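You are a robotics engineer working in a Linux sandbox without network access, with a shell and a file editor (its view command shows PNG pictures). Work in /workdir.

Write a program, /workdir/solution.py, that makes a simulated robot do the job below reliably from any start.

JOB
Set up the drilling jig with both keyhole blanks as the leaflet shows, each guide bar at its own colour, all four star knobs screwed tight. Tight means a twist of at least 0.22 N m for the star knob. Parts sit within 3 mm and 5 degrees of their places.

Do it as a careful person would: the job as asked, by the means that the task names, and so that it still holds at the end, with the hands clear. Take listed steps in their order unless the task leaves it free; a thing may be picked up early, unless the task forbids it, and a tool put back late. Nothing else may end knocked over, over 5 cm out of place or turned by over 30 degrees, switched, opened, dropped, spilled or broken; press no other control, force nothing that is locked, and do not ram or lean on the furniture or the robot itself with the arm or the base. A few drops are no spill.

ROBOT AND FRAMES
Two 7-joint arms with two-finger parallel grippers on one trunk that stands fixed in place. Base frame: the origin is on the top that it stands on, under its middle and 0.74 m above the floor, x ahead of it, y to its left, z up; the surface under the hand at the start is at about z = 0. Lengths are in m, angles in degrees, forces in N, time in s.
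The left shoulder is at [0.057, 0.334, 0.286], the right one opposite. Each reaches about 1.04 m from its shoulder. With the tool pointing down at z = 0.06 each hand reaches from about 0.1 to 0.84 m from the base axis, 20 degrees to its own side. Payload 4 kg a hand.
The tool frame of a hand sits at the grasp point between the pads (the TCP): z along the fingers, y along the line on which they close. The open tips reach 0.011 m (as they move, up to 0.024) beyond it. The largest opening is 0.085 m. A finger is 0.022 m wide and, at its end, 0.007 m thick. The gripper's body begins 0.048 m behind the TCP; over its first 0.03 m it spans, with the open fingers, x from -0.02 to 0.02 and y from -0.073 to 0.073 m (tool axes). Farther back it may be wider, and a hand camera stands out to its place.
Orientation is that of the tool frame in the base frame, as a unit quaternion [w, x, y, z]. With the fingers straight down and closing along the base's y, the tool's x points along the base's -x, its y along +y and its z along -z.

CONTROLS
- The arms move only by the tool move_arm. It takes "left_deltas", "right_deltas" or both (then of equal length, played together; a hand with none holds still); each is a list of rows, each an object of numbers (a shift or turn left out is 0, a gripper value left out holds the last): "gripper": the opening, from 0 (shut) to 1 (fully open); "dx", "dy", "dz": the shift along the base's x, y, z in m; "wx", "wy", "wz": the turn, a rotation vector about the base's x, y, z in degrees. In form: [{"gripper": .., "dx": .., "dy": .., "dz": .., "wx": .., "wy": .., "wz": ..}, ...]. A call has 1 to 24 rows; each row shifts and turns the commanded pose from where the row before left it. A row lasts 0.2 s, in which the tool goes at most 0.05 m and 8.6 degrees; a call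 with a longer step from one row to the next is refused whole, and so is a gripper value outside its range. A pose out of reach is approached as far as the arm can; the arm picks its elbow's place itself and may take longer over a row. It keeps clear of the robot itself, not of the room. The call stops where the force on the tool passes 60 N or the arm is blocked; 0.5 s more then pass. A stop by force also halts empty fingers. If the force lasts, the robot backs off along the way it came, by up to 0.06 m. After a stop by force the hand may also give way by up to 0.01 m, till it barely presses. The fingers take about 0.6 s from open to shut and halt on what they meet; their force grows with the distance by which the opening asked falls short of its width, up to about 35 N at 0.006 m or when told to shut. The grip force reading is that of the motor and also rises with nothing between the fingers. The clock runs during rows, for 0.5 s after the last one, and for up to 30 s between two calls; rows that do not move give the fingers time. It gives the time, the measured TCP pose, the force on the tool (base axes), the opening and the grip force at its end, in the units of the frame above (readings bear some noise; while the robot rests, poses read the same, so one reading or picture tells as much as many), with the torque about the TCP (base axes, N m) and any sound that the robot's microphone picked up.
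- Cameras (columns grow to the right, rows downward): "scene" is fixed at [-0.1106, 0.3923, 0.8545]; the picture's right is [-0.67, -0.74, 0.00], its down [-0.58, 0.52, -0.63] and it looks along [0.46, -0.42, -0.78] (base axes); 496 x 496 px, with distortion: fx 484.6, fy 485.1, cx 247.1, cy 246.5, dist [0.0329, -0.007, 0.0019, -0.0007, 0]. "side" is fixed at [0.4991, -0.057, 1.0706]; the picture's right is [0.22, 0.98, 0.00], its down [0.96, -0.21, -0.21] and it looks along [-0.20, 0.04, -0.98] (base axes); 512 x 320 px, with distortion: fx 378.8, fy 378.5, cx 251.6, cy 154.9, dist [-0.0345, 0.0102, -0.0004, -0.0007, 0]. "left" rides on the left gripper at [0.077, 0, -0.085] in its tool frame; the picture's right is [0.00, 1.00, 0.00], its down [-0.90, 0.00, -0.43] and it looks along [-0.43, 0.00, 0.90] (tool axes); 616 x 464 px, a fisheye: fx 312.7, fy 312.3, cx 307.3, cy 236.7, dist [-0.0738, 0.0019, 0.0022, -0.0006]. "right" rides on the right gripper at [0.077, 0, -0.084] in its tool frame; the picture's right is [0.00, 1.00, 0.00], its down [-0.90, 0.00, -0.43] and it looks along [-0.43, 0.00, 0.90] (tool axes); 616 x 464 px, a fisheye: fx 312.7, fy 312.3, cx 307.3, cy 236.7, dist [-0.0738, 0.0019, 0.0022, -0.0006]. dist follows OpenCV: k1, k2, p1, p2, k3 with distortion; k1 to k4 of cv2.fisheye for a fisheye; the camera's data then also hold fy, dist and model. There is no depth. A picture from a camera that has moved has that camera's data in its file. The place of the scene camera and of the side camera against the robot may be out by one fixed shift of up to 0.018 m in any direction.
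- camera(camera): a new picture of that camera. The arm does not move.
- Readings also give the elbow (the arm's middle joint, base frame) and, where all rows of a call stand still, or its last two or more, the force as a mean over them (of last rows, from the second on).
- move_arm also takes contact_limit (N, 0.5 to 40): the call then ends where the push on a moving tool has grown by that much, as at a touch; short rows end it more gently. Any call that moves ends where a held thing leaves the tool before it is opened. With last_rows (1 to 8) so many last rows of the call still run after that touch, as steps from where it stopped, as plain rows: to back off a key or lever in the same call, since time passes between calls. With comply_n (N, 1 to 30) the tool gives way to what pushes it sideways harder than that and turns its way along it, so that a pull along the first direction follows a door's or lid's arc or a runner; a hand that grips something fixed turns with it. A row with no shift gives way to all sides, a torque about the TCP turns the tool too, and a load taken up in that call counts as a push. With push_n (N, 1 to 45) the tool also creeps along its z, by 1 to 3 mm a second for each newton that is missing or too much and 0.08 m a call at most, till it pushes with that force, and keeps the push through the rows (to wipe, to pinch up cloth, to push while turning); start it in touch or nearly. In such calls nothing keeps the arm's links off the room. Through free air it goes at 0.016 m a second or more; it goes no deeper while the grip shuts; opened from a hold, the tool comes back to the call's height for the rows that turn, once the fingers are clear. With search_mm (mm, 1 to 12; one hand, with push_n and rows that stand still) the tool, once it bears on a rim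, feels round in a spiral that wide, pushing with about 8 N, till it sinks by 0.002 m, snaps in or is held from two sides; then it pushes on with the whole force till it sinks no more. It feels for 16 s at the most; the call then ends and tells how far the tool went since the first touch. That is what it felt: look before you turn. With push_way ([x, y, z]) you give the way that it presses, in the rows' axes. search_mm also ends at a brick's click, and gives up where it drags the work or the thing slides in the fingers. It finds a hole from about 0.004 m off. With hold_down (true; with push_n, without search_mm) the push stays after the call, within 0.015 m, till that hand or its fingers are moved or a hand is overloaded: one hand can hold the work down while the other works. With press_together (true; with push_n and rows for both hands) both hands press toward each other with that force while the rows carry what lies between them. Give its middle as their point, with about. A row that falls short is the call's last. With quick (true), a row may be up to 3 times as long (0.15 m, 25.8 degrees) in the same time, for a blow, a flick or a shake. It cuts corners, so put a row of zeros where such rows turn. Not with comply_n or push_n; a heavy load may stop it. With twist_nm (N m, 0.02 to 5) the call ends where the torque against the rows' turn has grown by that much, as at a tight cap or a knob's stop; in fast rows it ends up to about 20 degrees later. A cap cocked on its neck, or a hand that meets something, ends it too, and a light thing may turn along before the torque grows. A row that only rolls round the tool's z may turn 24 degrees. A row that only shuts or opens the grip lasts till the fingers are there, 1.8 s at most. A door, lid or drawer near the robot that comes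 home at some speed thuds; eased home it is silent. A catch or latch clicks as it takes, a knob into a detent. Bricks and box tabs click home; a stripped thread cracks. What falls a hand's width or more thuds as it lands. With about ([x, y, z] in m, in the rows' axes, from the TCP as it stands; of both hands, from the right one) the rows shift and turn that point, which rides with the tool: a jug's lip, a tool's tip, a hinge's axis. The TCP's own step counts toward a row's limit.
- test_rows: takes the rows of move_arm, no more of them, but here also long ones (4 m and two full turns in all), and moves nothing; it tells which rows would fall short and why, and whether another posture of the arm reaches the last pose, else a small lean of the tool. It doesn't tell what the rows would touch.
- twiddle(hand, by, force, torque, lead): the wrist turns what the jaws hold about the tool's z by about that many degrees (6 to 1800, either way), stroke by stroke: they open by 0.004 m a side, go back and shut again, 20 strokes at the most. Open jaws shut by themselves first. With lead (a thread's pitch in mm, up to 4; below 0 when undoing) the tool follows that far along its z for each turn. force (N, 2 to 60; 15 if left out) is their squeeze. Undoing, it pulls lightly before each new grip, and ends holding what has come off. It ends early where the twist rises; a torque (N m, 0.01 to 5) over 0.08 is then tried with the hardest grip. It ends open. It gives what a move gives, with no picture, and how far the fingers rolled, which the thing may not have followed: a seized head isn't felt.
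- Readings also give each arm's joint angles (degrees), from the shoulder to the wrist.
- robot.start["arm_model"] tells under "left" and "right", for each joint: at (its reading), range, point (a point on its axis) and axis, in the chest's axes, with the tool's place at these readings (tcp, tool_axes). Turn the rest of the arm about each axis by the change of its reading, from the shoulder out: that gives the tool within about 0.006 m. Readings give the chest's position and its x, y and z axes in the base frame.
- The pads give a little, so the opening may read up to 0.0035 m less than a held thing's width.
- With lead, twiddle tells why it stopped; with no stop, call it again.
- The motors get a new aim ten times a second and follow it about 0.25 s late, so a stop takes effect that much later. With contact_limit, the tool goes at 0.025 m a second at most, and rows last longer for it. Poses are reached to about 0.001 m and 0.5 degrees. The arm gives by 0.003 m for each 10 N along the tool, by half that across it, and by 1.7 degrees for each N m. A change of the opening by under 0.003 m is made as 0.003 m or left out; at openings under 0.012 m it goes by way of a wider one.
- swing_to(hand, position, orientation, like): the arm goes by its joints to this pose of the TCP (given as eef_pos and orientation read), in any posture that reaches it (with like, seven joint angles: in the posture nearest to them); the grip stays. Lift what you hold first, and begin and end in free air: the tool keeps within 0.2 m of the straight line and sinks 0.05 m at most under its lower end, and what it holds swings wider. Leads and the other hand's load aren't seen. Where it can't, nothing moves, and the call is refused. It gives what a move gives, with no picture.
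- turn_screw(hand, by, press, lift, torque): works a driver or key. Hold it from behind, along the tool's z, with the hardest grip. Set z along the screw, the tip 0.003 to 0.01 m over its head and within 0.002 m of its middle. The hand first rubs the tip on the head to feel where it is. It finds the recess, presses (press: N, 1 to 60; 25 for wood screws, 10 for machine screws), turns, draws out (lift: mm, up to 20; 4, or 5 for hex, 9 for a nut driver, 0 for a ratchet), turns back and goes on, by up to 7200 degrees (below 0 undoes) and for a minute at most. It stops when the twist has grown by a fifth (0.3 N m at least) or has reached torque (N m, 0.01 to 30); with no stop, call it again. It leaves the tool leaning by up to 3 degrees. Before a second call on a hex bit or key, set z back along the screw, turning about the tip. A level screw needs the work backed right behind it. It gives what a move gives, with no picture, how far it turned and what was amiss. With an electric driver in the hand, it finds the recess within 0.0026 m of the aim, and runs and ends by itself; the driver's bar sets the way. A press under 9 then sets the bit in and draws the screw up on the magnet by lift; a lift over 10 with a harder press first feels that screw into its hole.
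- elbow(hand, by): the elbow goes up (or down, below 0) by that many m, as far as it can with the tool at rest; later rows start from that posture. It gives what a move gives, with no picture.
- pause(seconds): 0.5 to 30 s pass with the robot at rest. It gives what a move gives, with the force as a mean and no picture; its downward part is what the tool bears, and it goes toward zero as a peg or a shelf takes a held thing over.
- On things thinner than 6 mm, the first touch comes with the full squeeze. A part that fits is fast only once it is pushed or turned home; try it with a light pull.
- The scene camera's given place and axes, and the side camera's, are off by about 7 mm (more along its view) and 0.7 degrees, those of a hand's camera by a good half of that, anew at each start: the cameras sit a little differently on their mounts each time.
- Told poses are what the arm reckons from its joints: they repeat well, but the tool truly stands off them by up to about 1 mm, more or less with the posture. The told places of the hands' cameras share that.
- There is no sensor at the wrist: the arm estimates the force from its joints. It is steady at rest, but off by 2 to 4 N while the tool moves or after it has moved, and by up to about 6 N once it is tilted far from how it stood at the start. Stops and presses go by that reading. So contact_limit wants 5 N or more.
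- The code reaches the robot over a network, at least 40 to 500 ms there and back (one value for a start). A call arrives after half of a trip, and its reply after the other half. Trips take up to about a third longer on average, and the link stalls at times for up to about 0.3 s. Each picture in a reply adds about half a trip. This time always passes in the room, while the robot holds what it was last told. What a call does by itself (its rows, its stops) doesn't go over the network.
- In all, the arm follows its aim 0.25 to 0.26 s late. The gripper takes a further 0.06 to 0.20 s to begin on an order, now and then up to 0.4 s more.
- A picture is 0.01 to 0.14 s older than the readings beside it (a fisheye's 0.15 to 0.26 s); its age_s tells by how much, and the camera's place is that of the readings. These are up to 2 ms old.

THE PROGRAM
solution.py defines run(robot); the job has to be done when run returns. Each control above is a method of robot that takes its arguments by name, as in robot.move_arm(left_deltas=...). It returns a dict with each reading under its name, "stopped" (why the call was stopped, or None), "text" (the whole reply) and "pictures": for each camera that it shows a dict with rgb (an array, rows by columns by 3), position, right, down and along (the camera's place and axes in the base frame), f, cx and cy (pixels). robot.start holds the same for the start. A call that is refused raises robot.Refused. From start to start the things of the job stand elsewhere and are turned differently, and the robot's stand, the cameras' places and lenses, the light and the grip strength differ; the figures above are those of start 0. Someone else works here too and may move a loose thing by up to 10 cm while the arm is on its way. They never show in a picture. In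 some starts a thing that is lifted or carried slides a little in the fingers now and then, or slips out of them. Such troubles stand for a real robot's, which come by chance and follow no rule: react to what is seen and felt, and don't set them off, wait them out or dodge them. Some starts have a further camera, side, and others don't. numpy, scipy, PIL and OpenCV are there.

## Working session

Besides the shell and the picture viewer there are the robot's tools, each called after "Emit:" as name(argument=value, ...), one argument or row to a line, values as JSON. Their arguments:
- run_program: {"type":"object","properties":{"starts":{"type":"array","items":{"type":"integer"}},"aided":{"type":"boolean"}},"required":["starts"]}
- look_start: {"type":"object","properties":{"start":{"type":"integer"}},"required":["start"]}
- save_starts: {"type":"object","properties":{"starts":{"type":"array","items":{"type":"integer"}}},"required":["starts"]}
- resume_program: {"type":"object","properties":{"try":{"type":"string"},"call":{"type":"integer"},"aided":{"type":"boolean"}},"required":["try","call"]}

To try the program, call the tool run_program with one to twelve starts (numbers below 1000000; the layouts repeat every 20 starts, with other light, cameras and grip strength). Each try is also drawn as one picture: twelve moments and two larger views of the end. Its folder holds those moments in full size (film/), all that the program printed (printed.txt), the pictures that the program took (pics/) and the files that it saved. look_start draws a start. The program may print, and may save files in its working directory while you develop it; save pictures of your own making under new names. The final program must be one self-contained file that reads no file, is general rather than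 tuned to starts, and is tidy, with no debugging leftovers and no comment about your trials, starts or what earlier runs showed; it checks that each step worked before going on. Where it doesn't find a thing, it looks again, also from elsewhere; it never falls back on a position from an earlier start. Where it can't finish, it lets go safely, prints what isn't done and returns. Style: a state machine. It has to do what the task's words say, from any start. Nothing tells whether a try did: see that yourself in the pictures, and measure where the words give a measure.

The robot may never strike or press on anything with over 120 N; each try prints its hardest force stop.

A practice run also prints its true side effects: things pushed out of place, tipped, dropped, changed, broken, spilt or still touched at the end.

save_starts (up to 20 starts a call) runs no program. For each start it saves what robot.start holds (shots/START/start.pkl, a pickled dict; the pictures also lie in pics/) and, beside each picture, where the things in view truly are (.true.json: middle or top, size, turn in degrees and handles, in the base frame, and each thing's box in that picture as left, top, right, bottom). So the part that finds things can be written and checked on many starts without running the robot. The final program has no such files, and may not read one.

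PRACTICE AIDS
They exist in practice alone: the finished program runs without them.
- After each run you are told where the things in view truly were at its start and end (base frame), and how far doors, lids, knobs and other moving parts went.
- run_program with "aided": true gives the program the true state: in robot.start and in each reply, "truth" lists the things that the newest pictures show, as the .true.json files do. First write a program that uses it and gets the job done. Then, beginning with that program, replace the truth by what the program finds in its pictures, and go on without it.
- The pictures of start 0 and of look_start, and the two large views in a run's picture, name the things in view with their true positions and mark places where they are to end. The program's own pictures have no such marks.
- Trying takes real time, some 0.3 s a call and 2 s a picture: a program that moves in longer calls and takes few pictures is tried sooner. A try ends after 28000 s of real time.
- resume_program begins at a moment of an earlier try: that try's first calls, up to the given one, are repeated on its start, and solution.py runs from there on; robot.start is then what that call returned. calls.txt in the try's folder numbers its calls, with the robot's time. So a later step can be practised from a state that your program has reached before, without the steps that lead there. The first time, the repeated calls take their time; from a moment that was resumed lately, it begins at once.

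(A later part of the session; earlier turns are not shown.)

View /workdir/runs/053_start233/film.png

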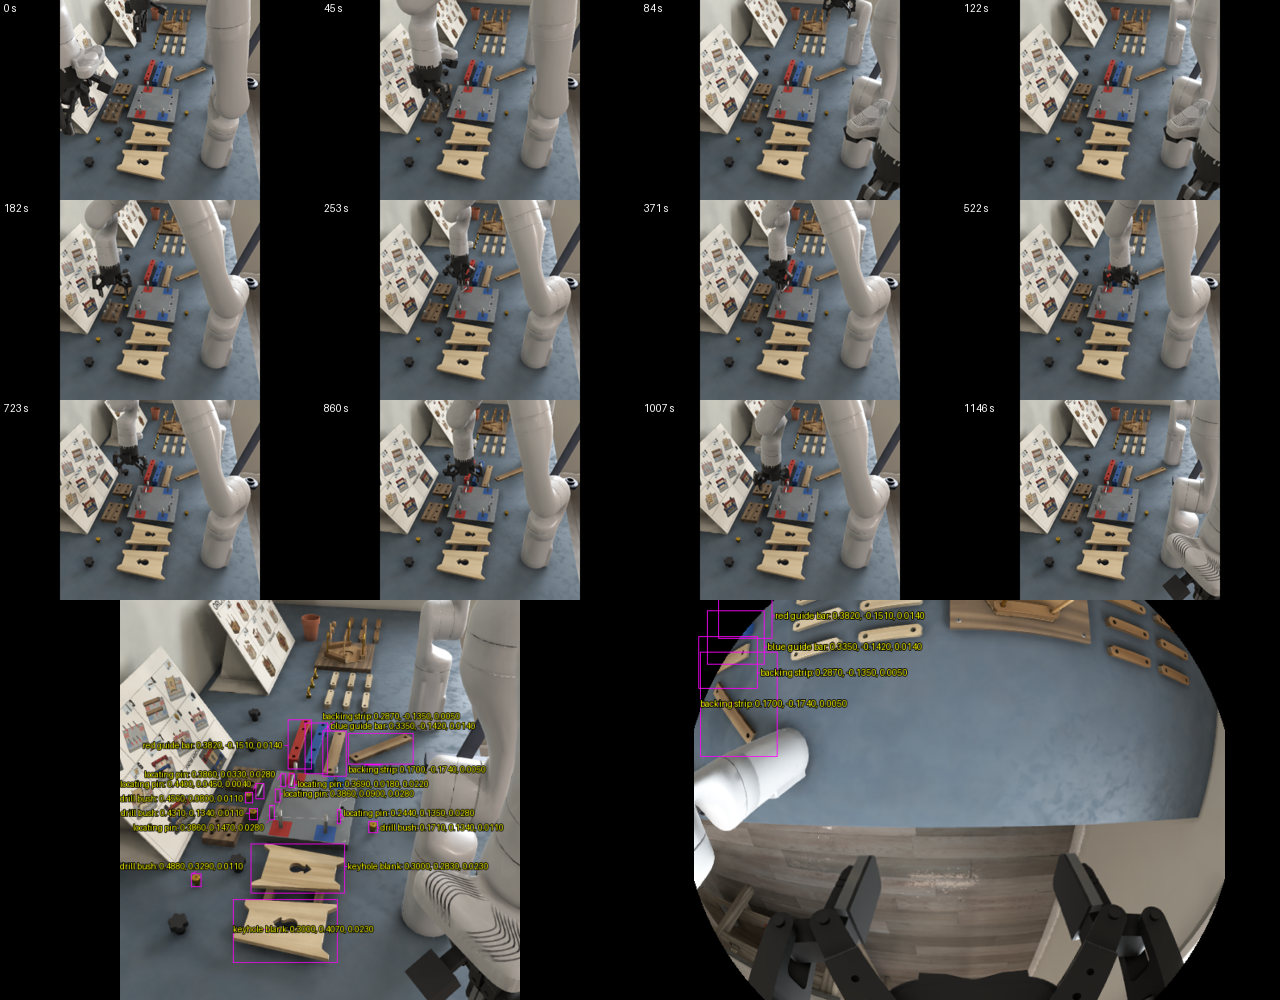

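```bash
cd /workdir && sed -n 1,148p src/8_job.py; sed -n 186,420p src/8_job.py
```

```text
# ---------------------------------------------------------------- the job

# seat: the part's final pose in the plate's frame.  entry: how far above it the part first meets the jig.
# caught: below this height it is guided and needs no more searching.
Step = namedtuple("Step", "kind seat entry caught")


def steps(kind, places, z, entry, caught):
    return [Step(kind, shift(x * MM, y * MM, z * MM), entry * MM, caught * MM) for x, y in places]


LAYER, BAR_TOP, BUSH_SINK = 9.7, 57.0, 9.5
PIN_TOP = PIN_FOOT + PIN.height / MM
PIN_STEPS = steps(PIN, PIN_HOLES, PIN_FOOT, PLATE_TOP - PIN_FOOT, 8)
BUSH_STEPS = steps(BUSH, [(x, side * BUSH_Y[colour]) for colour, x in ROW.items() for side in (1, -1)],
                   BAR_TOP - BUSH_SINK, BUSH_SINK, 6)
BLANK_STEPS = [step for z in PLATE_TOP + LAYER * np.array([1, 2]) for step in steps(BLANK, [(0.4, 0)], z, PIN_TOP - z, 2)]
KNOB_STEPS = steps(KNOB, STUDS, BAR_TOP, STUD_TOP - BAR_TOP, 9)
# Putting on one part can unseat another, so pins and bushes come up more than once, to be checked.
LEAFLET_STEPS = (
    PIN_STEPS + PIN_STEPS[:-1]
    + steps(STRIP, [(x, 0) for x in ROW.values()], PLATE_TOP, STUD_TOP - PLATE_TOP, 3)
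    + BLANK_STEPS
    + [step for colour, x in ROW.items() for step in steps(BARS[colour], [(x, 0)], BAR_TOP - 29, STUD_TOP - BAR_TOP + 29, 3)]
    + BUSH_STEPS + BUSH_STEPS[:-1]
    + KNOB_STEPS + BUSH_STEPS)

SURVEY_PLACES = [(x, y) for y in (0.33, 0.1, -0.15, -0.4) for x in (-0.15, 0.15)]
IN_HAND = np.array([2 * MM, 0.4 * MM, 1 * MM, 0.005, 0.02, 0.005])      # how freely a held thing is fitted, tool axes
SLIDES = 0.0, 6 * MM, -6 * MM       # along the pads, from where it is sought
PROBES = np.array([(0, 0), (1, 0), (-1, 0), (2, 0), (-2, 0), (0, 1), (0, -1), (3, 0), (-3, 0)]) * 1.1 * MM
PLATE_PLAY = np.array([0.8 * MM, 0.8 * MM, 0.4 * MM, 0.001, 0.001, 0.004])
BLANK_CENTRED = shift(0.6 * MM) @ BLANK_STEPS[-1].seat      # the upper blank, midway between its pins
NEARLY_HOME = 8 * MM    # a part that stands too high by less than this is pressed on, never pulled out
PUSH_FITS = 25, 45      # N
THREAD_PITCH = 1.25     # mm
TIGHT = 0.45            # N m, twice what the job asks for
MOST_SETBACKS, MOST_PRESSES, MOST_NUDGES = 14, 9, 6     # for one part
MOST_CALLS = 1330       # after so many calls to the robot no further part is sought

Lead = namedtuple("Lead", "kind place")     # something worth a close look


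class State(Enum):
    CALIBRATE = auto()
    SURVEY = auto()
    NEXT_STEP = auto()
    FIND = auto()
    STUDY = auto()
    PLAN = auto()
    MAKE_ROOM = auto()
    DRAG = auto()
    PASS_OVER = auto()
    PICK = auto()
    LINE_UP = auto()
    PROBE = auto()
    SEAT = auto()
    WORK_HOME = auto()
    START_THREAD = auto()
    TIGHTEN = auto()
    REGRIP = auto()
    SET_DOWN = auto()
    LET_GO = auto()
    CHECK = auto()
    FEEL = auto()
    PRESS_HOME = auto()
    TRUE_UP = auto()
    NUDGE = auto()
    TICK_OFF = auto()
    MISSING = auto()
    RECOVER = auto()
    FINISH = auto()
    STOPPED = auto()


class Job:
    """The state machine: each state is a method that gives the next state."""

    def __init__(self, robot):
        self.robot, self.cell = robot, Cell(robot)
        self.todo, self.done = list(LEAFLET_STEPS), []
        self.album, self.leads = [], {}     # the pictures of the last survey; for each kind, where to look
        self.dismissed = []     # places at which the part that is sought has proved not to be
        self.picture = self.sighting = self.plan_made = None
        self.block = None       # the pose of the pins' block
        self.in_block = False   # the part is a pin that stands in that block
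        self.held = None        # the pose of the part in the tool's frame
        self.home = None        # the tool's pose with that part seated
        self.touch = None       # the tool's pose with the fingertips on the seated part
        self.relaying = False   # the part is on its way to the table, not to the jig
        self.unchecked = False  # a part has been let go on the jig, but not yet judged
        self.above = 0.0        # how much too high the part was last felt to stand
        self.tight = False      # the part is a knob that has taken the full twist
        self.mishap = False     # something has been lost from the fingers, so parts may lie anyhow
        self.may_clamp = False  # the upper blank has been seen to, so the knobs may go on
        self.setbacks = self.presses = self.nudges = self.surveys = 0

    def run(self, state=State.CALIBRATE):
        while state is not State.STOPPED:
            try:
                state = getattr(self, state.name.lower())()
            except Setback as setback:
                print(f"{state.name}: {setback}")
                state = State.RECOVER
            checkpoint(self, state)  # DEV

    @property
    def step(self):
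        return self.todo[0]

    @property
    def arm(self):
        return self.cell.arm

    def undone(self):
        """The kinds of the parts that are not yet on the jig."""
        return list({id(step): step.kind for step in self.todo if all(step is not other for other in self.done)}.values())

    def book(self, done):
        """Note the steps that are done: their parts now belong to the jig."""
        self.done = done
        self.cell.jig = BARE_JIG + [box for step in done for box in placed(step.kind.solids, step.seat)]

    def screens(self):
        """What hides the table, or shows colours that are not those of loose parts."""
        return self.cell.furniture() + placed(self.cell.jig, self.cell.plate)

    def ground(self):
        """The screens, and what else a small part is known to be able to lie on."""
        return self.screens() + (placed(PIN_BLOCK.solids, self.block) if self.step.kind is PIN and self.block is not None else [])

    # ------------------------------------------------------------ getting to know the table

    def calibrate(self):
        """Find the plate, then learn above it how each hand's camera sits."""
        cell, pictures = self.cell, self.robot.start["pictures"]
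        if not any(arm.calibrated for arm in cell.arms):
            if self.setbacks:
                for arm in cell.arms:
                    arm.glide(shift(z=0.015) @ arm.aim @ turn(z=-arm.sense * np.sign(arm.joints[6]) * 50 * DEG))
                pictures = {name: self.robot.camera(camera=name)["pictures"][name] for name in pictures}
            found = [hit for data in pictures.values() for hit in spot_plate(Picture(data), Grid((0.3, 0), 0.8, 4 * MM))]
            if not found:
                raise Setback("the plate isn't in sight")
            cell.plate = max(found, key=lambda hit: hit[0])[1]
        for arm in cell.arms:
            if not arm.calibrated:

    def leads_to(self, kind):
        if kind not in self.leads:
            sought = [kind] if kind is not PIN else [PIN_BLOCK, PIN] if self.surveys > 1 else [PIN_BLOCK]
            self.leads[kind] = [lead for each in sought for lead in self.surveyed(each)]
        return self.leads[kind]

    def strike_off(self, sought, T):
        """Forget the leads that point to the thing at T."""
        leads, within = self.leads_to(self.step.kind), np.inf if sought is PIN_BLOCK else 0.02
        leads[:] = [lead for lead in leads if lead.kind is not sought or apart(pose(lead.place), T) > within]

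    def expect(self, place):
        """Look for the part near this place next; a stray pin waits until those in the block are out of the way."""
        kind = self.step.kind
        leads = self.leads_to(kind)
        leads.insert(sum(lead.kind is PIN_BLOCK for lead in leads), Lead(kind, place * [1, 1, 0]))
        self.dismissed = []

    # ------------------------------------------------------------ finding one part

    def next_step(self):
        self.setbacks, self.presses, self.dismissed, self.cell.failed_grips, self.tight = 0, 0, [], [], False
        if not self.todo:
            return State.FINISH
        note(f"== {len(self.done)} {self.step.kind.name} call {self.robot.n}")  # DEV
        self.unchecked = any(step is self.step for step in self.done)
        self.book([step for step in self.done if step is not self.step])
        return self.take_up_step()

    def take_up_step(self):
        return State.CHECK if self.unchecked else State.TRUE_UP if self.step.kind is KNOB and not self.may_clamp else State.FIND

    def is_new(self, kind, T):
        seated = [apply(self.cell.plate, step.seat[:3, 3]) for step in self.done if step.kind is kind and kind in RIMS]
        return all(apart(pose(middle_of(kind, T)), pose(place)) > 0.01 for place in self.dismissed + seated)

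    def find(self):
        """Look closely at the likeliest place for the next part."""
        kind, cell = self.step.kind, self.cell
        leads = self.leads_to(kind)
        if self.setbacks > MOST_SETBACKS or sum(arm.calls for arm in cell.arms) > MOST_CALLS:
            return State.FINISH
        if not leads:
            print(f"no {kind.name} is known of; looking over the table again")
            self.setbacks += 3
            return State.SURVEY
        sought, place = lead = leads.pop(0)
        self.picture = cell.view(place, 0.2 if sought in RIMS else 0.23)
        seen = examine(sought, self.picture, place, self.ground() if sought is PIN else self.screens(), 0.15, self.mishap)
        T = next((T for T in seen if sought is PIN_BLOCK or self.is_new(sought, T)), None)
        if T is not None:
            leads.insert(0, lead)
            self.strike_off(sought, pose(middle_of(sought, T)))
            leads.insert(0, Lead(sought, middle_of(sought, T)))
        if T is None or apart(pose(leads[0].place), pose(place)) > 0.035:
            self.dismissed += [place] * (sought is not PIN_BLOCK)
            return State.FIND
        self.in_block, cell.pins = sought is PIN_BLOCK, []
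        if self.in_block:
            self.block, pins = T, find_pins(self.picture, T)
            fresh = [pin for pin in pins if self.is_new(PIN, pin)]
            if not fresh:
                leads.pop(0)
                return State.FIND
            T = fresh[self.setbacks // 2 % len(fresh)]
            cell.pins = [box.at(other) for other in pins if other is not T for box in PIN.solids]
        self.behold(T)
        doubtful = sought in RIMS and (self.mishap or self.setbacks or attitude(T) != UPRIGHT or level_of(kind, T) > 2 * MM)
        return State.STUDY if doubtful else State.PLAN

    def behold(self, T):
        """Note where the part is, and what the last close picture shows round it."""
        kind, middle = self.step.kind, middle_of(self.step.kind, T)
        knobs = [other for other in examine(KNOB, self.picture, middle, self.screens(), 0.1)
                 if apart(pose(middle_of(KNOB, other)), pose(middle)) > 0.015]
        level = level_of(kind, T) if kind in RIMS and not self.in_block else 0.0
        clutter = clutter_round(self.picture, middle, self.screens() + placed(kind.solids, T), level)
        self.sighting = Sighting(T, clutter, [box.at(other) for other in knobs for box in KNOB.solids])

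    def study(self):
        """Look at a small part from two more sides, to tell which way up it is and what it lies on."""
        kind, cell, T = self.step.kind, self.cell, self.sighting.pose
        middle, rims, pictures = middle_of(kind, T), apply(T, RIMS[kind]).reshape(-1, 3), [self.picture]
        bearings = np.arctan2(*(cell.plate[:3, 3] - middle)[1::-1]) + np.array([-45, 45, 135, -135, 0, 90, -90, 180]) * DEG
        eyes, crown = [apply(planar(*middle[:2], bearing), [0.085, 0, 0.2]) for bearing in bearings], rims[rims[:, 2] > middle[2]]
        hidden = [np.any([box.hides(eye, crown, -MM) for box in self.screens()], axis=0).mean() for eye in eyes]
        for index in np.argsort(hidden, kind="stable"):
            if len(pictures) < 3:
                try:
                    picture = cell.view(eyes[index], 0.2)
                    pictures += [picture] * bool(picture.shows(rims, cell.furniture()).mean() > 0.95)
                except Setback as setback:
                    print("looking from another side:", setback)
        fit = locate(kind, pictures, middle, self.ground())
        note(f"   studied {len(pictures)} {mm(middle_of(kind, fit.pose))} tilt {np.arccos(np.clip(fit.pose[2, 2], -1, 1)) / DEG:.0f} level {level_of(kind, fit.pose) * 1e3:.1f} {fit.score:.2f}")  # DEV
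        if fit.score < least_fit(kind, fit.pose) - 0.06 or not self.is_new(kind, fit.pose):
            self.dismissed.append(middle)
            raise Setback(f"that is no {kind.name}, or it has been moved")
        self.behold(fit.pose)
        return State.PLAN

    def plan(self):
        self.plan_made = seating_plan(self.cell, self.step.kind, self.sighting, self.cell.plate @ self.step.seat)
        self.relaying = self.plan_made is None
        return State.MAKE_ROOM if self.relaying else State.PICK

    def make_room(self):
        """No hand can take the part straight to its seat: find free table on which to put it for a better grip."""
        kind, seat, T = self.step.kind, self.cell.plate @ self.step.seat, self.sighting.pose
        if can_take(self.cell, kind, self.sighting):
            for place in self.lookouts(T[:3, 3])[:6]:
                floor = not_bare(self.cell.view(place, 0.38), self.screens())
                self.plan_made = relay_plan(self.cell, kind, self.sighting, seat, floor)
                if self.plan_made:
                    self.setbacks += 1
                    return State.PICK
        can_wait = kind in RIMS and self.undone().count(kind) > 1 + self.setbacks // 2
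        return State.PASS_OVER if can_wait or self.in_block or kind is BLANK else State.DRAG

    def drag(self):
        """Put the shut fingertips on a part that is hemmed in, and draw it away from its neighbours."""
        kind, cell = self.step.kind, self.cell
        middle, stroke = middle_of(kind, self.sighting.pose), freeing_stroke(cell, kind, self.sighting)
        if stroke is None:
            return State.PASS_OVER
        arm, touch, way = stroke
        cell.travel(arm, HOVER @ touch, opening=0.0)
        arm.lower(touch[2, 3] - 4 * MM, 6)
        note(f"   on it {mm((arm.T - touch)[:3, 3])} F {arm.force}")  # DEV
        if abs((arm.T - touch)[2, 3]) > 2.5 * MM:
            raise Setback(f"the {kind.name} isn't where it was")
        arm.move(shift(*way) @ arm.aim, (1 if kind in RIMS else 3) * MM, push_n=5 if kind in RIMS else 7, push_way=[0, 0, -1])
        note(f"   dragged {mm(way)} {mm((arm.T - touch)[:3, 3])} F {arm.force}")  # DEV
        arm.rise(0.05)
        self.strike_off(kind, pose(middle))
        self.expect(middle + way)
        self.setbacks += 1
        return State.FIND

    def pass_over(self):
        """Try another part of the same kind first, if there is one."""
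        kind = self.step.kind
        leads = self.leads_to(kind)
        leads[:] = leads[1:] + leads[:1]
        self.dismissed += [middle_of(kind, self.sighting.pose)] * (len(leads) > 1)
        raise Setback(f"no hand can take the {kind.name} from where it is")

    # ------------------------------------------------------------ moving one part

    def pick(self):
        """Measure the part again from just above, go down round it, shut the fingers and lift it."""
        (kind, _, entry, _), cell, (_, arm, grip, T, _) = self.step, self.cell, self.plan_made
        p = self.plan_made; note(f"   plan {arm.name} cost {p.cost:.1f} grip {show(grip.tool @ POINTING_DOWN)}" + f" relay to {show(p.goal)}" * self.relaying)  # DEV
        cell.failed_grips.append(T @ grip.tool)
        cell.travel(arm, HOVER @ T @ grip.tool, opening=grip.width + 2 * grip.gap)
        picture = cell.look()
        if self.in_block:
            fit = measure(PIN_BLOCK, picture, self.block, 3 * MM, cell.pins + placed(PIN.solids, T))
            fit = fit._replace(pose=fit.pose @ inverse(self.block) @ T)
        elif kind in RIMS:
            fit = settle(kind, [picture], T)
        else:
            fit = measure(kind, picture, T, 4 * MM, self.screens())
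        note(f"   again {show(inverse(T) @ fit.pose)} {fit.score:.2f} {fit.count}")  # DEV
        spin = rotation_between(T, fit.pose)[2] * bool(kind.period or attitude(T) == LYING)
        lying_pin = kind is PIN and attitude(T) == LYING        # its ends are hard to make out
        if fit.score < (0.4 if kind is KNOB else 0.5) or apart(fit.pose, T) > (4.5 + 2 * lying_pin) * MM or abs(spin) > 15 * DEG:
            raise Setback(f"the {kind.name} isn't where it was")
        T = pose(np.r_[fit.pose[:2, 3], T[2, 3]], (turn(z=spin) @ T)[:3, :3])
        arm.glide(shift(z=0.035) @ T @ grip.tool)
        dip = shift(z=-PIN_DIP * lying_pin)
        if arm.move(dip @ T @ grip.tool, 5 * MM, contact_limit=7) and (arm.T - T @ grip.tool)[2, 3] > 2 * MM:
            raise Setback("the fingers met something")
        tool = arm.T
        arm.grip(0.0)
        note(f"   gripped {arm.opening * 1e3:.1f} off {show(inverse(T @ grip.tool) @ tool)}")  # DEV
        if not self.holding():
            self.dismissed += [middle_of(kind, T)] * (arm.opening < 2 * MM)
            raise Setback(f"the fingers didn't close on the {kind.name}")
        slip = inverse(tool) @ T @ grip.tool        # the pads put right all but what lies in their plane
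        self.held = shift(slip[0, 3], 0, slip[2, 3]) @ turn(y=rotation_between(np.eye(4), slip)[1]) @ inverse(grip.tool)
        self.plan_made = self.plan_made._replace(source=T)
        self.strike_off(kind, pose(middle_of(kind, T)))
        arm.rise(max(0.03, entry + 0.01))
        self.confirm_hold()
        return State.SET_DOWN if self.relaying else State.LINE_UP

    def holding(self):
        return -4.5 * MM < self.arm.opening - self.plan_made.grip.width < 2.5 * MM

    def confirm_hold(self):
        if not self.holding():
            raise Setback(f"the {self.step.kind.name} has left the fingers")

    def load(self):
        return placed(self.step.kind.solids, self.held)

    def line_up(self):
        """Carry the part over its seat, and measure it and the plate in one picture."""
        (kind, _, entry, _), arm, cell = self.step, self.arm, self.cell
        seat = inverse(cell.plate) @ self.plan_made.goal
        self.home = arm.plate @ seat @ inverse(self.held)
        cell.travel(arm, shift(z=entry + 0.015) @ self.home, self.load())
        picture = cell.look()
        self.confirm_hold()
        if kind not in RIMS:        # it may have slid in the fingers
            fits = [picture.fit(kind.edges, arm.T @ shift(x) @ self.held, IN_HAND, (6, 4, 2), frame=arm.T) for x in SLIDES]
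            part = max(fits, key=lambda fit: fit.score + 0.05 * (fit is fits[0]))
            note(f"   held {show(inverse(arm.T) @ part.pose @ inverse(self.held))} {' '.join(f'{f.score:.2f}' for f in fits)} {part.count}")  # DEV
            if part.score > 0.6:
                self.held = inverse(arm.T) @ part.pose
            elif part.score < 0.5 - 0.1 * self.setbacks:
                self.put_back()
                raise Setback(f"the {kind.name} isn't held as it should be")
        if attitude(self.plan_made.source) == LYING:        # seen from so low, the hole itself is the surer mark
            mouth = shift(z=entry) @ arm.plate @ self.step.seat
            self.home = shift(*hole_offset(picture, mouth, BORES[kind], placed(self.load(), arm.T))) @ self.home
            return State.PROBE
        self.home = self.plate_in(picture, placed(self.load(), arm.T)) @ seat @ inverse(self.held)
        return State.SEAT

    def plate_in(self, picture, in_the_way):
        """The plate's pose as a picture by the working hand shows it."""
        plate = self.arm.plate
        fit = picture.fit(PLATE.edges, plate, PLATE_PLAY, (4, 3, 2), placed(self.cell.jig[1:], plate) + in_the_way)
        note(f"   plate {show(inverse(plate) @ fit.pose)} {fit.score:.2f} {fit.count} call {self.robot.n}")  # DEV
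        return planar(*fit.pose[:2, 3], heading(fit.pose)) if fit.score > 0.8 else plate

    def height(self):
        return self.arm.T[2, 3] - self.home[2, 3]

    def probe(self):
        """A part that was taken lying is held by little and would turn if dragged: tap for the hole, mainly along the pads."""
        (_, _, entry, caught), arm = self.step, self.arm
```

```bash
cd /workdir && sed -n 420,678p src/8_job.py; cat dev/rp.py
```

```text
        (_, _, entry, caught), arm = self.step, self.arm
        across = self.home[:3, 1]
        for offset in PROBES @ [np.cross(across, UP), across]:
            over = shift(*offset[:2], entry + 6 * MM) @ self.home
            arm.follow([shift(z=(over - arm.aim)[2, 3]) @ arm.aim, over])
            for _ in range(2):      # the first stop may be a false one
                arm.lower(self.home[2, 3] - 3 * MM, 7)
                note(f"   probe {mm(offset[:2])} {mm((arm.T - self.home)[:3, 3])} F {arm.force}")  # DEV
                self.confirm_hold()
                if self.height() < caught:
                    return State.LET_GO
        arm.rise(6 * MM)
        return State.SEAT

    def seat(self):
        """Lower the part; wherever it is held up, feel round for the way on."""
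        (kind, _, entry, caught), arm = self.step, self.arm
        arm.glide(shift(z=entry + 7 * MM) @ self.home)
        if kind is BLANK:       # the pins stand loose and may lean in: circling takes it past their tops
            way = np.c_[np.tile(circle(1.5 * MM, corners=8), (6, 1)), entry + np.linspace(2 * MM, -4 * MM, 48)]
            arm.follow([shift(*point) @ self.home for point in way[:-1]] + [shift(z=way[-1, 2]) @ self.home],
                       free=False, contact_limit=12)
        for attempt in range(5):
            arm.lower(self.home[2, 3] - 3 * MM, 8)
            note(f"   down {show(arm.T @ inverse(self.home)).split(']')[1]}] {mm((arm.T - self.home)[:3, 3])} F {arm.force}")  # DEV
            self.confirm_hold()
            if kind is KNOB and self.height() < caught + 6 * MM * (attempt > self.setbacks % 3):
                return State.START_THREAD       # the hand stands higher if the knob has slid in the fingers
            if self.height() < caught:
                return State.WORK_HOME if kind in BARS.values() and self.height() > 0 else State.LET_GO
            if 0 < attempt < 4:     # the first stop may be a false one
                arm.press(12, search_mm=4)
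                note(f"   searched {show(arm.T @ inverse(self.home)).split(']')[1]}] {mm((arm.T - self.home)[:3, 3])} F {arm.force}")  # DEV
        raise Setback(f"the {kind.name} doesn't go home")

    def work_home(self):
        """Rub and feel round with a guide bar that has caught on an edge just short of its seat."""
        self.arm.rub(8, (2 + self.presses % 3) * MM)
        note(f"   rubbed {mm((self.arm.T - self.home)[:3, 3])} F {self.arm.force}")  # DEV
        self.arm.press(12, search_mm=4)
        note(f"   worked {mm((self.arm.T - self.home)[:3, 3])} F {self.arm.force}")  # DEV
        return State.LET_GO

    def start_thread(self):
        """Turn the knob under a light push, and try it with a light pull."""
        arm = self.arm
        arm.follow([arm.aim @ turn(z=angle) for angle in np.linspace(0, FIRST_TURN, 11)[1:]], push_n=6)
        before = self.height()
        note(f"   turned {mm((arm.T - self.home)[:3, 3])} q7 {arm.joints[6] / DEG:.0f}")  # DEV
        arm.move(shift(z=11 * MM) @ arm.aim, MM, contact_limit=12)
        arm.forget_aim()
        note(f"   pulled {mm((arm.T - self.home)[:3, 3])}")  # DEV
        self.confirm_hold()
        if self.height() > before + 3 * MM:
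            raise Setback("the thread hasn't caught")
        return State.TIGHTEN if self.height() < self.step.caught else State.LET_GO

    def tighten(self):
        """Screw the knob down until it takes the full twist."""
        arm, self.held, self.unchecked, self.tight = self.arm, None, True, False
        while not self.tight:
            if self.height() < -3 * MM:
                raise Setback("the knob doesn't get tight")
            before = self.height()
            reply = arm.call("twiddle", hand=arm.name, by=1800, force=25, torque=TIGHT, lead=THREAD_PITCH)
            note(f"   twiddle {mm((arm.T - self.home)[:3, 3])} {reply['fingers rolled']} {reply['stopped']}")  # DEV
            arm.forget_aim()
            arm.shut, self.tight = False, "torque asked for" in str(reply["stopped"])
            if not self.tight and self.height() > before - 0.5 * MM:
                raise Setback("the knob doesn't go down its thread")
        return State.LET_GO

    def regrip(self):
        """Put the fingers back round a knob that isn't tight, or a guide bar that stands too high."""
        (_, arm, grip, *_), knob = self.plan_made, self.step.kind is KNOB
        self.cell.travel(arm, shift(z=0.035) @ self.home, opening=grip.width + (12 if knob else 7) * MM)
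        arm.lower(self.home[2, 3] + max(self.above - MM, 0.0), 7)
        if knob:
            return State.TIGHTEN
        arm.grip(0.0)
        return State.WORK_HOME

    def set_down(self):
        """Put the part on the table, or back where it was."""
        arm, goal = self.arm, self.plan_made.goal
        T = goal @ inverse(self.held)
        self.cell.travel(arm, shift(z=0.035) @ T, self.load())
        self.confirm_hold()
        arm.lower(T[2, 3] - 8 * MM, 6)
        note(f"   set down {mm((arm.T - T)[:3, 3])}")  # DEV
        if self.in_block and (arm.T - T)[2, 3] > 8 * MM:
            arm.press(10, search_mm=4)
        self.expect(middle_of(self.step.kind, goal))
        return State.LET_GO

    def release(self):
        if self.arm.shut and self.arm.opening > MM:
            self.arm.grip(max(self.arm.opening, self.plan_made.grip.width) + 5 * MM)
        self.held = None

    def let_go(self):
        self.unchecked = not self.relaying
        self.release()
        self.arm.rise(0.035 if self.step.kind in RIMS else 0.05)
        return State.FIND if self.relaying else State.CHECK

    # ------------------------------------------------------------ checking one part

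    def check(self):
        """Large parts are looked at; all but the flat ones are then felt for."""
        (kind, seat, *_), cell = self.step, self.cell
        if kind in RIMS or self.shows_seated(cell.look()) or self.shows_seated(cell.view(apply(cell.plate, seat[:3, 3]), 0.24)):
            return State.TICK_OFF if kind in (STRIP, BLANK) else State.FEEL
        return State.MISSING

    def shows_seated(self, picture):
        kind, T = self.step.kind, self.arm.plate @ self.step.seat
        fit = measure(kind, picture, T, 5 * MM, placed(STUD_SOLIDS, self.arm.plate))
        note(f"   check {show(inverse(T) @ fit.pose)} {fit.score:.2f} {fit.count}")  # DEV
        too_high = abs((fit.pose - T)[2, 3]) - (1 if kind in (STRIP, BLANK) else 4) * MM
        off = max(apart(fit.pose, T), too_high, 0.04 * abs(rotation_between(T, fit.pose)[2]))
        return fit.score > 0.5 and off < min(2.0 + 0.3 * self.setbacks, 2.8) * MM

    def feel(self):
        """Put the shut fingertips on the part to learn how high it stands."""
        kind, seat, *_ = self.step
        arm, self.touch = touching_plan(self.cell, apply(seat, kind.height * UP))
        self.cell.travel(arm, shift(z=0.017) @ self.touch, opening=0.0)
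        for _ in range(2):      # the first stop may be a false one
            if (arm.T - self.touch)[2, 3] > NEARLY_HOME:
                arm.lower(self.touch[2, 3] - 4 * MM, 6)
        self.above = (arm.T - self.touch)[2, 3]
        note(f"   felt {self.above * 1e3:.1f}")  # DEV
        too_high = self.above > (2.8 if kind is KNOB else min(0.9 + 0.3 * self.presses, 1.8)) * MM
        if too_high and kind is not KNOB and self.above < NEARLY_HOME:
            return State.PRESS_HOME
        arm.rise(0.025)
        if kind is KNOB and self.above > -2.5 * MM and (too_high or not self.tight):
            self.setbacks += 2
            return State.REGRIP if self.setbacks <= MOST_SETBACKS else State.FINISH
        return State.MISSING if too_high or self.above < -2.5 * MM else State.TICK_OFF

    def press_home(self):
        """Press on a part that stands too high; rubbing frees one that is wedged or has caught on an edge."""
        arm, self.presses = self.arm, self.presses + 1
        if self.step.kind not in RIMS and self.presses % 3:     # a guide bar is better worked in the fingers
            arm.rise(0.025)
            return State.REGRIP
        if self.presses > 2:
            arm.rub(8 + 2 * self.presses, 2.5 * MM)
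        for force in PUSH_FITS:
            if (arm.T - self.touch)[2, 3] > 0.7 * MM:
                arm.press(force)
        note(f"   pressed {mm((arm.T - self.touch)[:3, 3])}")  # DEV
        arm.rise(0.025)
        return State.FEEL if self.presses < MOST_PRESSES else State.FINISH

    def true_up(self):
        """Work on the guide bars drags the upper blank about between its pins: measure it before a knob clamps it."""
        cell, self.nudges = self.cell, self.nudges + 1
        if self.nudges > MOST_NUDGES:
            print("The upper keyhole blank may not be quite in its place.")
            self.may_clamp = True
            return State.FIND
        picture = cell.view(cell.plate[:3, 3], 0.24)
        plate = self.plate_in(picture, [])
        covers = [box for box in cell.jig if box.T[2, 3] + box.half[2] > (BAR_TOP - 1) * MM]
        fit = measure(BLANK, picture, plate @ BLANK_CENTRED, 4 * MM, placed(covers, plate))
        note(f"   blank {show(inverse(plate @ BLANK_CENTRED) @ fit.pose)} {fit.score:.2f} {fit.count} by {self.arm.name}")  # DEV
        if fit.score < 0.65:
            raise Setback("the upper keyhole blank can't be made out")
        self.sighting = Sighting(cell.plate @ inverse(plate) @ fit.pose, None, [])
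        self.may_clamp = apart(fit.pose, plate @ BLANK_CENTRED) < 1.4 * MM
        return State.FIND if self.may_clamp else State.NUDGE

    def nudge(self):
        """Take the upper blank between the guide bars, and slide it back to the middle."""
        cell, done = self.cell, self.done
        self.book([step for step in done if step is not BLANK_STEPS[-1]])
        plan = can_take(cell, BLANK, self.sighting)
        self.book(done)
        if plan is None:
            raise Setback("no hand can take the upper keyhole blank")
        _, arm, grip, T, _ = self.plan_made = plan
        tool = arm.plate @ inverse(cell.plate) @ T @ grip.tool
        cell.travel(arm, HOVER @ tool, opening=grip.width + 2 * grip.gap)
        if arm.move(tool, 5 * MM, contact_limit=7) and (arm.T - tool)[2, 3] > 2 * MM:
            raise Setback("the fingers met something")
        arm.grip(0.0)
        note(f"   gripped {arm.name} {arm.opening * 1e3:.1f} off {show(inverse(tool) @ arm.T)} grip {show(grip.tool @ POINTING_DOWN)}")  # DEV
        if not self.holding():
            raise Setback("the fingers didn't close on the upper keyhole blank")
        arm.slide((cell.plate @ BLANK_CENTRED - T)[:3, 3] * [1, 1, 0])
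        self.release()
        arm.rise(0.05)
        return State.TRUE_UP

    def tick_off(self):
        self.book(self.done + [self.todo.pop(0)])
        return State.NEXT_STEP

    def missing(self):
        self.unchecked = False
        self.lose(apply(self.cell.plate, self.step.seat[:3, 3]))
        raise Setback(f"the {self.step.kind.name} isn't in its place")

    # ------------------------------------------------------------ trouble and the end

    def lose(self, place):
        self.mishap = True
        self.expect(place)

    def put_back(self):
        self.relaying, self.plan_made = True, self.plan_made._replace(goal=self.plan_made.source)

    def recover(self):
        """Get the hand clear, then go on from what it holds, or look for the part again."""
        arm, self.setbacks = self.arm, self.setbacks + 1
        if self.setbacks > (MOST_SETBACKS + 4 if self.surveys else 4):
            return State.FINISH
        if arm is None:
            return State.CALIBRATE
        note(f"   recover call {self.robot.n} at {show(arm.T @ POINTING_DOWN)} open {arm.opening * 1e3:.1f}")  # DEV
        arm.forget_aim()
        low = arm.T[2, 3] < 0.14
        if self.held is not None:
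            place = middle_of(self.step.kind, arm.T @ self.held)
            stuck = self.holding() and low and arm.move(HOVER @ arm.aim, 0.01, contact_limit=30)
            if not stuck and self.holding():
                if self.relaying or self.setbacks % 3 == 0 or self.setbacks > MOST_SETBACKS:
                    self.put_back()
                    return State.SET_DOWN
                return State.LINE_UP
            self.lose(place)
            self.unchecked = not self.relaying and apart(pose(place), self.plan_made.goal) < 0.01
        self.release()
        if low:
            arm.move(HOVER @ arm.aim, 0.01, contact_limit=30)
        return self.take_up_step() if self.surveys else State.CALIBRATE

    def finish(self):
        """Let go of anything still held, say what isn't done, and take the hands out of the way."""
        if self.undone():
            print("Not done:", ", ".join(kind.name for kind in self.undone()))
        actions = [self.put_down] * (self.held is not None)
        for action in actions + [partial(self.cell.park, arm) for arm in self.cell.arms if self.arm]:
            try:
                action()
            except Setback as setback:
                print("finishing:", setback)
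        return State.STOPPED

    def put_down(self):
        self.arm.lower(0.02, 6)
        self.let_go()


def run(robot):
    Job(robot).run()
import sys,glob,json,os,re,pickle
import numpy as np
from PIL import Image
exec(''.join(open(f).read() for f in sorted(glob.glob('src/*.py')))+open('dev/devhead.py').read())
def checkpoint(*a): pass
def data(f):
    d=json.load(open(f[:-4]+'.json')); d['rgb']=np.array(Image.open(f).convert('RGB')); return d
class Run:
    def __init__(s,d):
        s.d=d; s.fs=sorted((f for f in glob.glob(d+'/pics/*.png') if not os.path.basename(f).startswith('000')),key=lambda f:int(os.path.basename(f).split('_')[0]))
        if os.path.exists(d+'/rp.pkl'): s.cal=pickle.load(open(d+'/rp.pkl','rb')); return
        found=[h for f in glob.glob(d+'/pics/000*.png') for h in spot_plate(Picture(data(f)),Grid((0.3,0),0.8,4*MM))]
        near=max(found,key=lambda h:h[0])[1]; s.cal={}
        for a in ('left','right'):
            ps=[Picture(data(f)) for f in [f for f in s.fs if a in f][:3]]
            for p in ps: p.hand=s.hand(p,0.085)
            views=[(p,T) for p in ps if (T:=measure_plate(p,near)) is not None]
            mount,plate,err=solve_mount(views)
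            mid=apply(plate,np.c_[circle(25*MM),np.full(24,PLATE_TOP*MM)])
            s.cal[a]=mount,np.median([p.colour_at(mid) for p,_ in views if p.shows(mid).any()],axis=0),planar(*plate[:2,3],heading(plate))
        pickle.dump(s.cal,open(d+'/rp.pkl','wb'))
    def tool(s,p):
        C=pose(CAMERA_AT,Rotation.from_matrix(np.array([[0,1,0],[-0.9,0,-0.43],[-0.43,0,0.9]]).T).as_matrix())
        return p.told@inverse(C)
    def hand(s,p,o): return placed(finger_boxes(o)+[PALM],s.tool(p))
    def pic(s,f,o=0.085):
        if isinstance(f,int): f=[g for g in s.fs if int(os.path.basename(g).split('_')[0])==f][0]
        m,g,pl=s.cal['left' if 'left' in f else 'right']; p=Picture(data(f),m,g); p.hand=s.hand(p,o); p.plate=pl; return p
```

```bash
cd /workdir && d=runs/053_start233; ls $d/pics | grep png | sort -n | tr '\n' ' '; echo; tail -60 $d/calls.txt | tr '\n' ';'; sed -n '/^def freeing_stroke/,/^def touching/p' src/7_grips.py; python3 - <<'E'
import glob,os,cv2,numpy as np
fs=sorted(glob.glob('runs/053_start233/pics/*.png'),key=lambda f:int(os.path.basename(f).split('_')[0]))
fs=fs[-12:]
ims=[]
for f in fs:
    i=cv2.imread(f)[40:400,108:508].copy(); cv2.putText(i,os.path.basename(f),(5,20),0,.6,(0,255,255),2); ims.append(i)
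cv2.imwrite('/tmp/o.png',np.vstack([np.hstack(ims[i:i+4]) for i in range(0,12,4)]))
E
```

```text
000_left.png 000_right.png 000_scene.png 000_side.png 012_left.png 016_left.png 020_left.png 035_right.png 039_right.png 043_right.png 048_right.png 053_right.png 059_right.png 064_right.png 069_right.png 073_right.png 083_left.png 088_left.png 093_left.png 098_left.png 108_left.png 121_left.png 126_left.png 136_left.png 149_left.png 153_left.png 168_left.png 173_left.png 183_left.png 207_left.png 211_left.png 221_left.png 240_left.png 245_left.png 254_left.png 267_left.png 271_left.png 281_left.png 293_left.png 297_left.png 303_left.png 308_left.png 313_left.png 319_left.png 324_left.png 329_left.png 340_right.png 350_right.png 353_right.png 356_right.png 360_right.png 365_right.png 370_right.png 375_right.png 381_right.png 385_right.png 389_right.png 393_right.png 401_left.png 406_left.png 410_left.png 414_left.png 420_left.png 425_left.png 430_left.png 441_left.png 446_left.png 451_left.png 463_left.png 468_left.png 473_left.png 484_left.png 489_left.png 494_left.png 505_left.png 510_left.png 515_left.png 526_left.png 531_left.png 536_left.png 547_left.png 552_left.png 557_left.png 568_left.png 573_left.png 578_left.png 588_left.png 594_left.png 599_left.png 609_left.png 614_left.png 619_left.png 
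515 1012.5 s move_arm;516 1014.2 s swing_to;517 1015.0 s move_arm;518 1016.0 s pause;519 1016.1 s camera;520 1017.1 s move_arm;521 1018.6 s swing_to;522 1019.4 s move_arm;523 1020.5 s pause;524 1020.5 s camera;525 1036.7 s move_arm;526 1038.6 s swing_to;527 1040.0 s move_arm;528 1043.4 s move_arm;529 1046.0 s move_arm;530 1047.2 s move_arm;531 1049.0 s swing_to;532 1050.3 s move_arm;533 1051.3 s pause;534 1051.4 s camera;535 1057.0 s move_arm;536 1058.7 s swing_to;537 1059.5 s move_arm;538 1060.5 s pause;539 1060.6 s camera;540 1061.6 s move_arm;541 1063.1 s swing_to;542 1063.9 s move_arm;543 1065.0 s pause;544 1065.0 s camera;545 1081.1 s move_arm;546 1083.0 s swing_to;547 1084.5 s move_arm;548 1087.9 s move_arm;549 1090.4 s move_arm;550 1091.6 s move_arm;551 1093.4 s swing_to;552 1094.7 s move_arm;553 1095.8 s pause;554 1095.8 s camera;555 1101.5 s move_arm;556 1103.2 s swing_to;557 1104.0 s move_arm;558 1105.1 s pause;559 1105.1 s camera;560 1106.2 s move_arm;561 1107.7 s swing_to;562 1108.5 s move_arm;563 1109.5 s pause;564 1109.6 s camera;565 1126.3 s move_arm;566 1128.2 s swing_to;567 1129.7 s move_arm;568 1133.0 s move_arm;569 1135.6 s move_arm;570 1137.0 s move_arm;571 1139.7 s swing_to;572 1142.3 s swing_to;573 1145.0 s swing_to;574 1145.7 s move_arm;def freeing_stroke(cell, kind, sighting):
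    """A stroke of the shut fingertips that draws a part away from its neighbours, or None."""
    for way in ways_out(cell, kind, sighting):
        if kind not in RIMS:
            return Stroke(*touching_plan(cell, apply(inverse(cell.plate) @ sighting.pose, kind.height * UP)), way)
        if stroke := rolling_stroke(cell, kind, sighting, way):
            return stroke
    return None


def free_spots(cell, kind, seat, floor):
    """Places on the bare table with room for the part and the hand, the handiest first; each as the poses that fit there."""
    area, footprint = WORK_AREA.at(cell.plate), kind.edges.points * [1, 1, 0]
    ranked, spots = [], []
    for place in floor.grid.points(0.0)[::10, ::10].reshape(-1, 1, 3):
        if floor.distances(place)[0] > 0.03 and area.distance(place)[0] < -0.05:
            poses = [planar(*place[0, :2], yaw) for yaw in np.arange(0, 360, 30) * DEG]
            rooms = [floor.distances(apply(T, footprint))[0] for T in poses]
            hand = tool_pose(place[0] + 0.04 * UP, 0)
            slack = min(arm.posture(hand).slack for arm in cell.arms)
            ranked.append((-30 * min(max(rooms), 0.08) - 10 * min(slack, 0.05) + 5 * apart(hand, seat),
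                           [T for T, room in zip(poses, rooms) if room > (0.03 if kind in RIMS else 0.02)]))
    for _, poses in sorted(ranked, key=lambda spot: spot[0]):
        if poses and len(spots) < 5 and all(apart(poses[0], other[0]) > 0.05 for other in spots):
            spots.append(poses)
    return spots


def relay_plan(cell, kind, sighting, seat, floor):
    """A plan that sets the part down on free table, more nearly upright if need be, from where it can go on."""
    def poses_at(spot, how):
        return [T @ resting(kind, 90 * how) for T in spot] if kind in RIMS else spot

    def goes_on(spot, T):
        there = Sighting(T, floor, [])
        return seating_plan(cell, kind, there, seat) or (
            attitude(T) != UPRIGHT and best_plan(cell, there, holds_on(kind, T), poses_at(spot, attitude(T) - 1), floor))

    now, spots = attitude(sighting.pose), free_spots(cell, kind, seat, floor)
    short = 7 * MM if kind is BUSH and now == UPSIDE_DOWN else 0.0      # on its side, the fingertips reach below it
    for how, spot in itertools.product(range(max(now - 1, UPRIGHT), now + 1), spots):
        goals = poses_at(spot, how)
        while plan := best_plan(cell, sighting, holds_on(kind, sighting.pose), goals, floor, short=short):
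            if goes_on(spot, plan.goal):
                return plan
            goals = [T for T in goals if np.linalg.norm(rotation_between(T, plan.goal)) > 40 * DEG]
    return None
```

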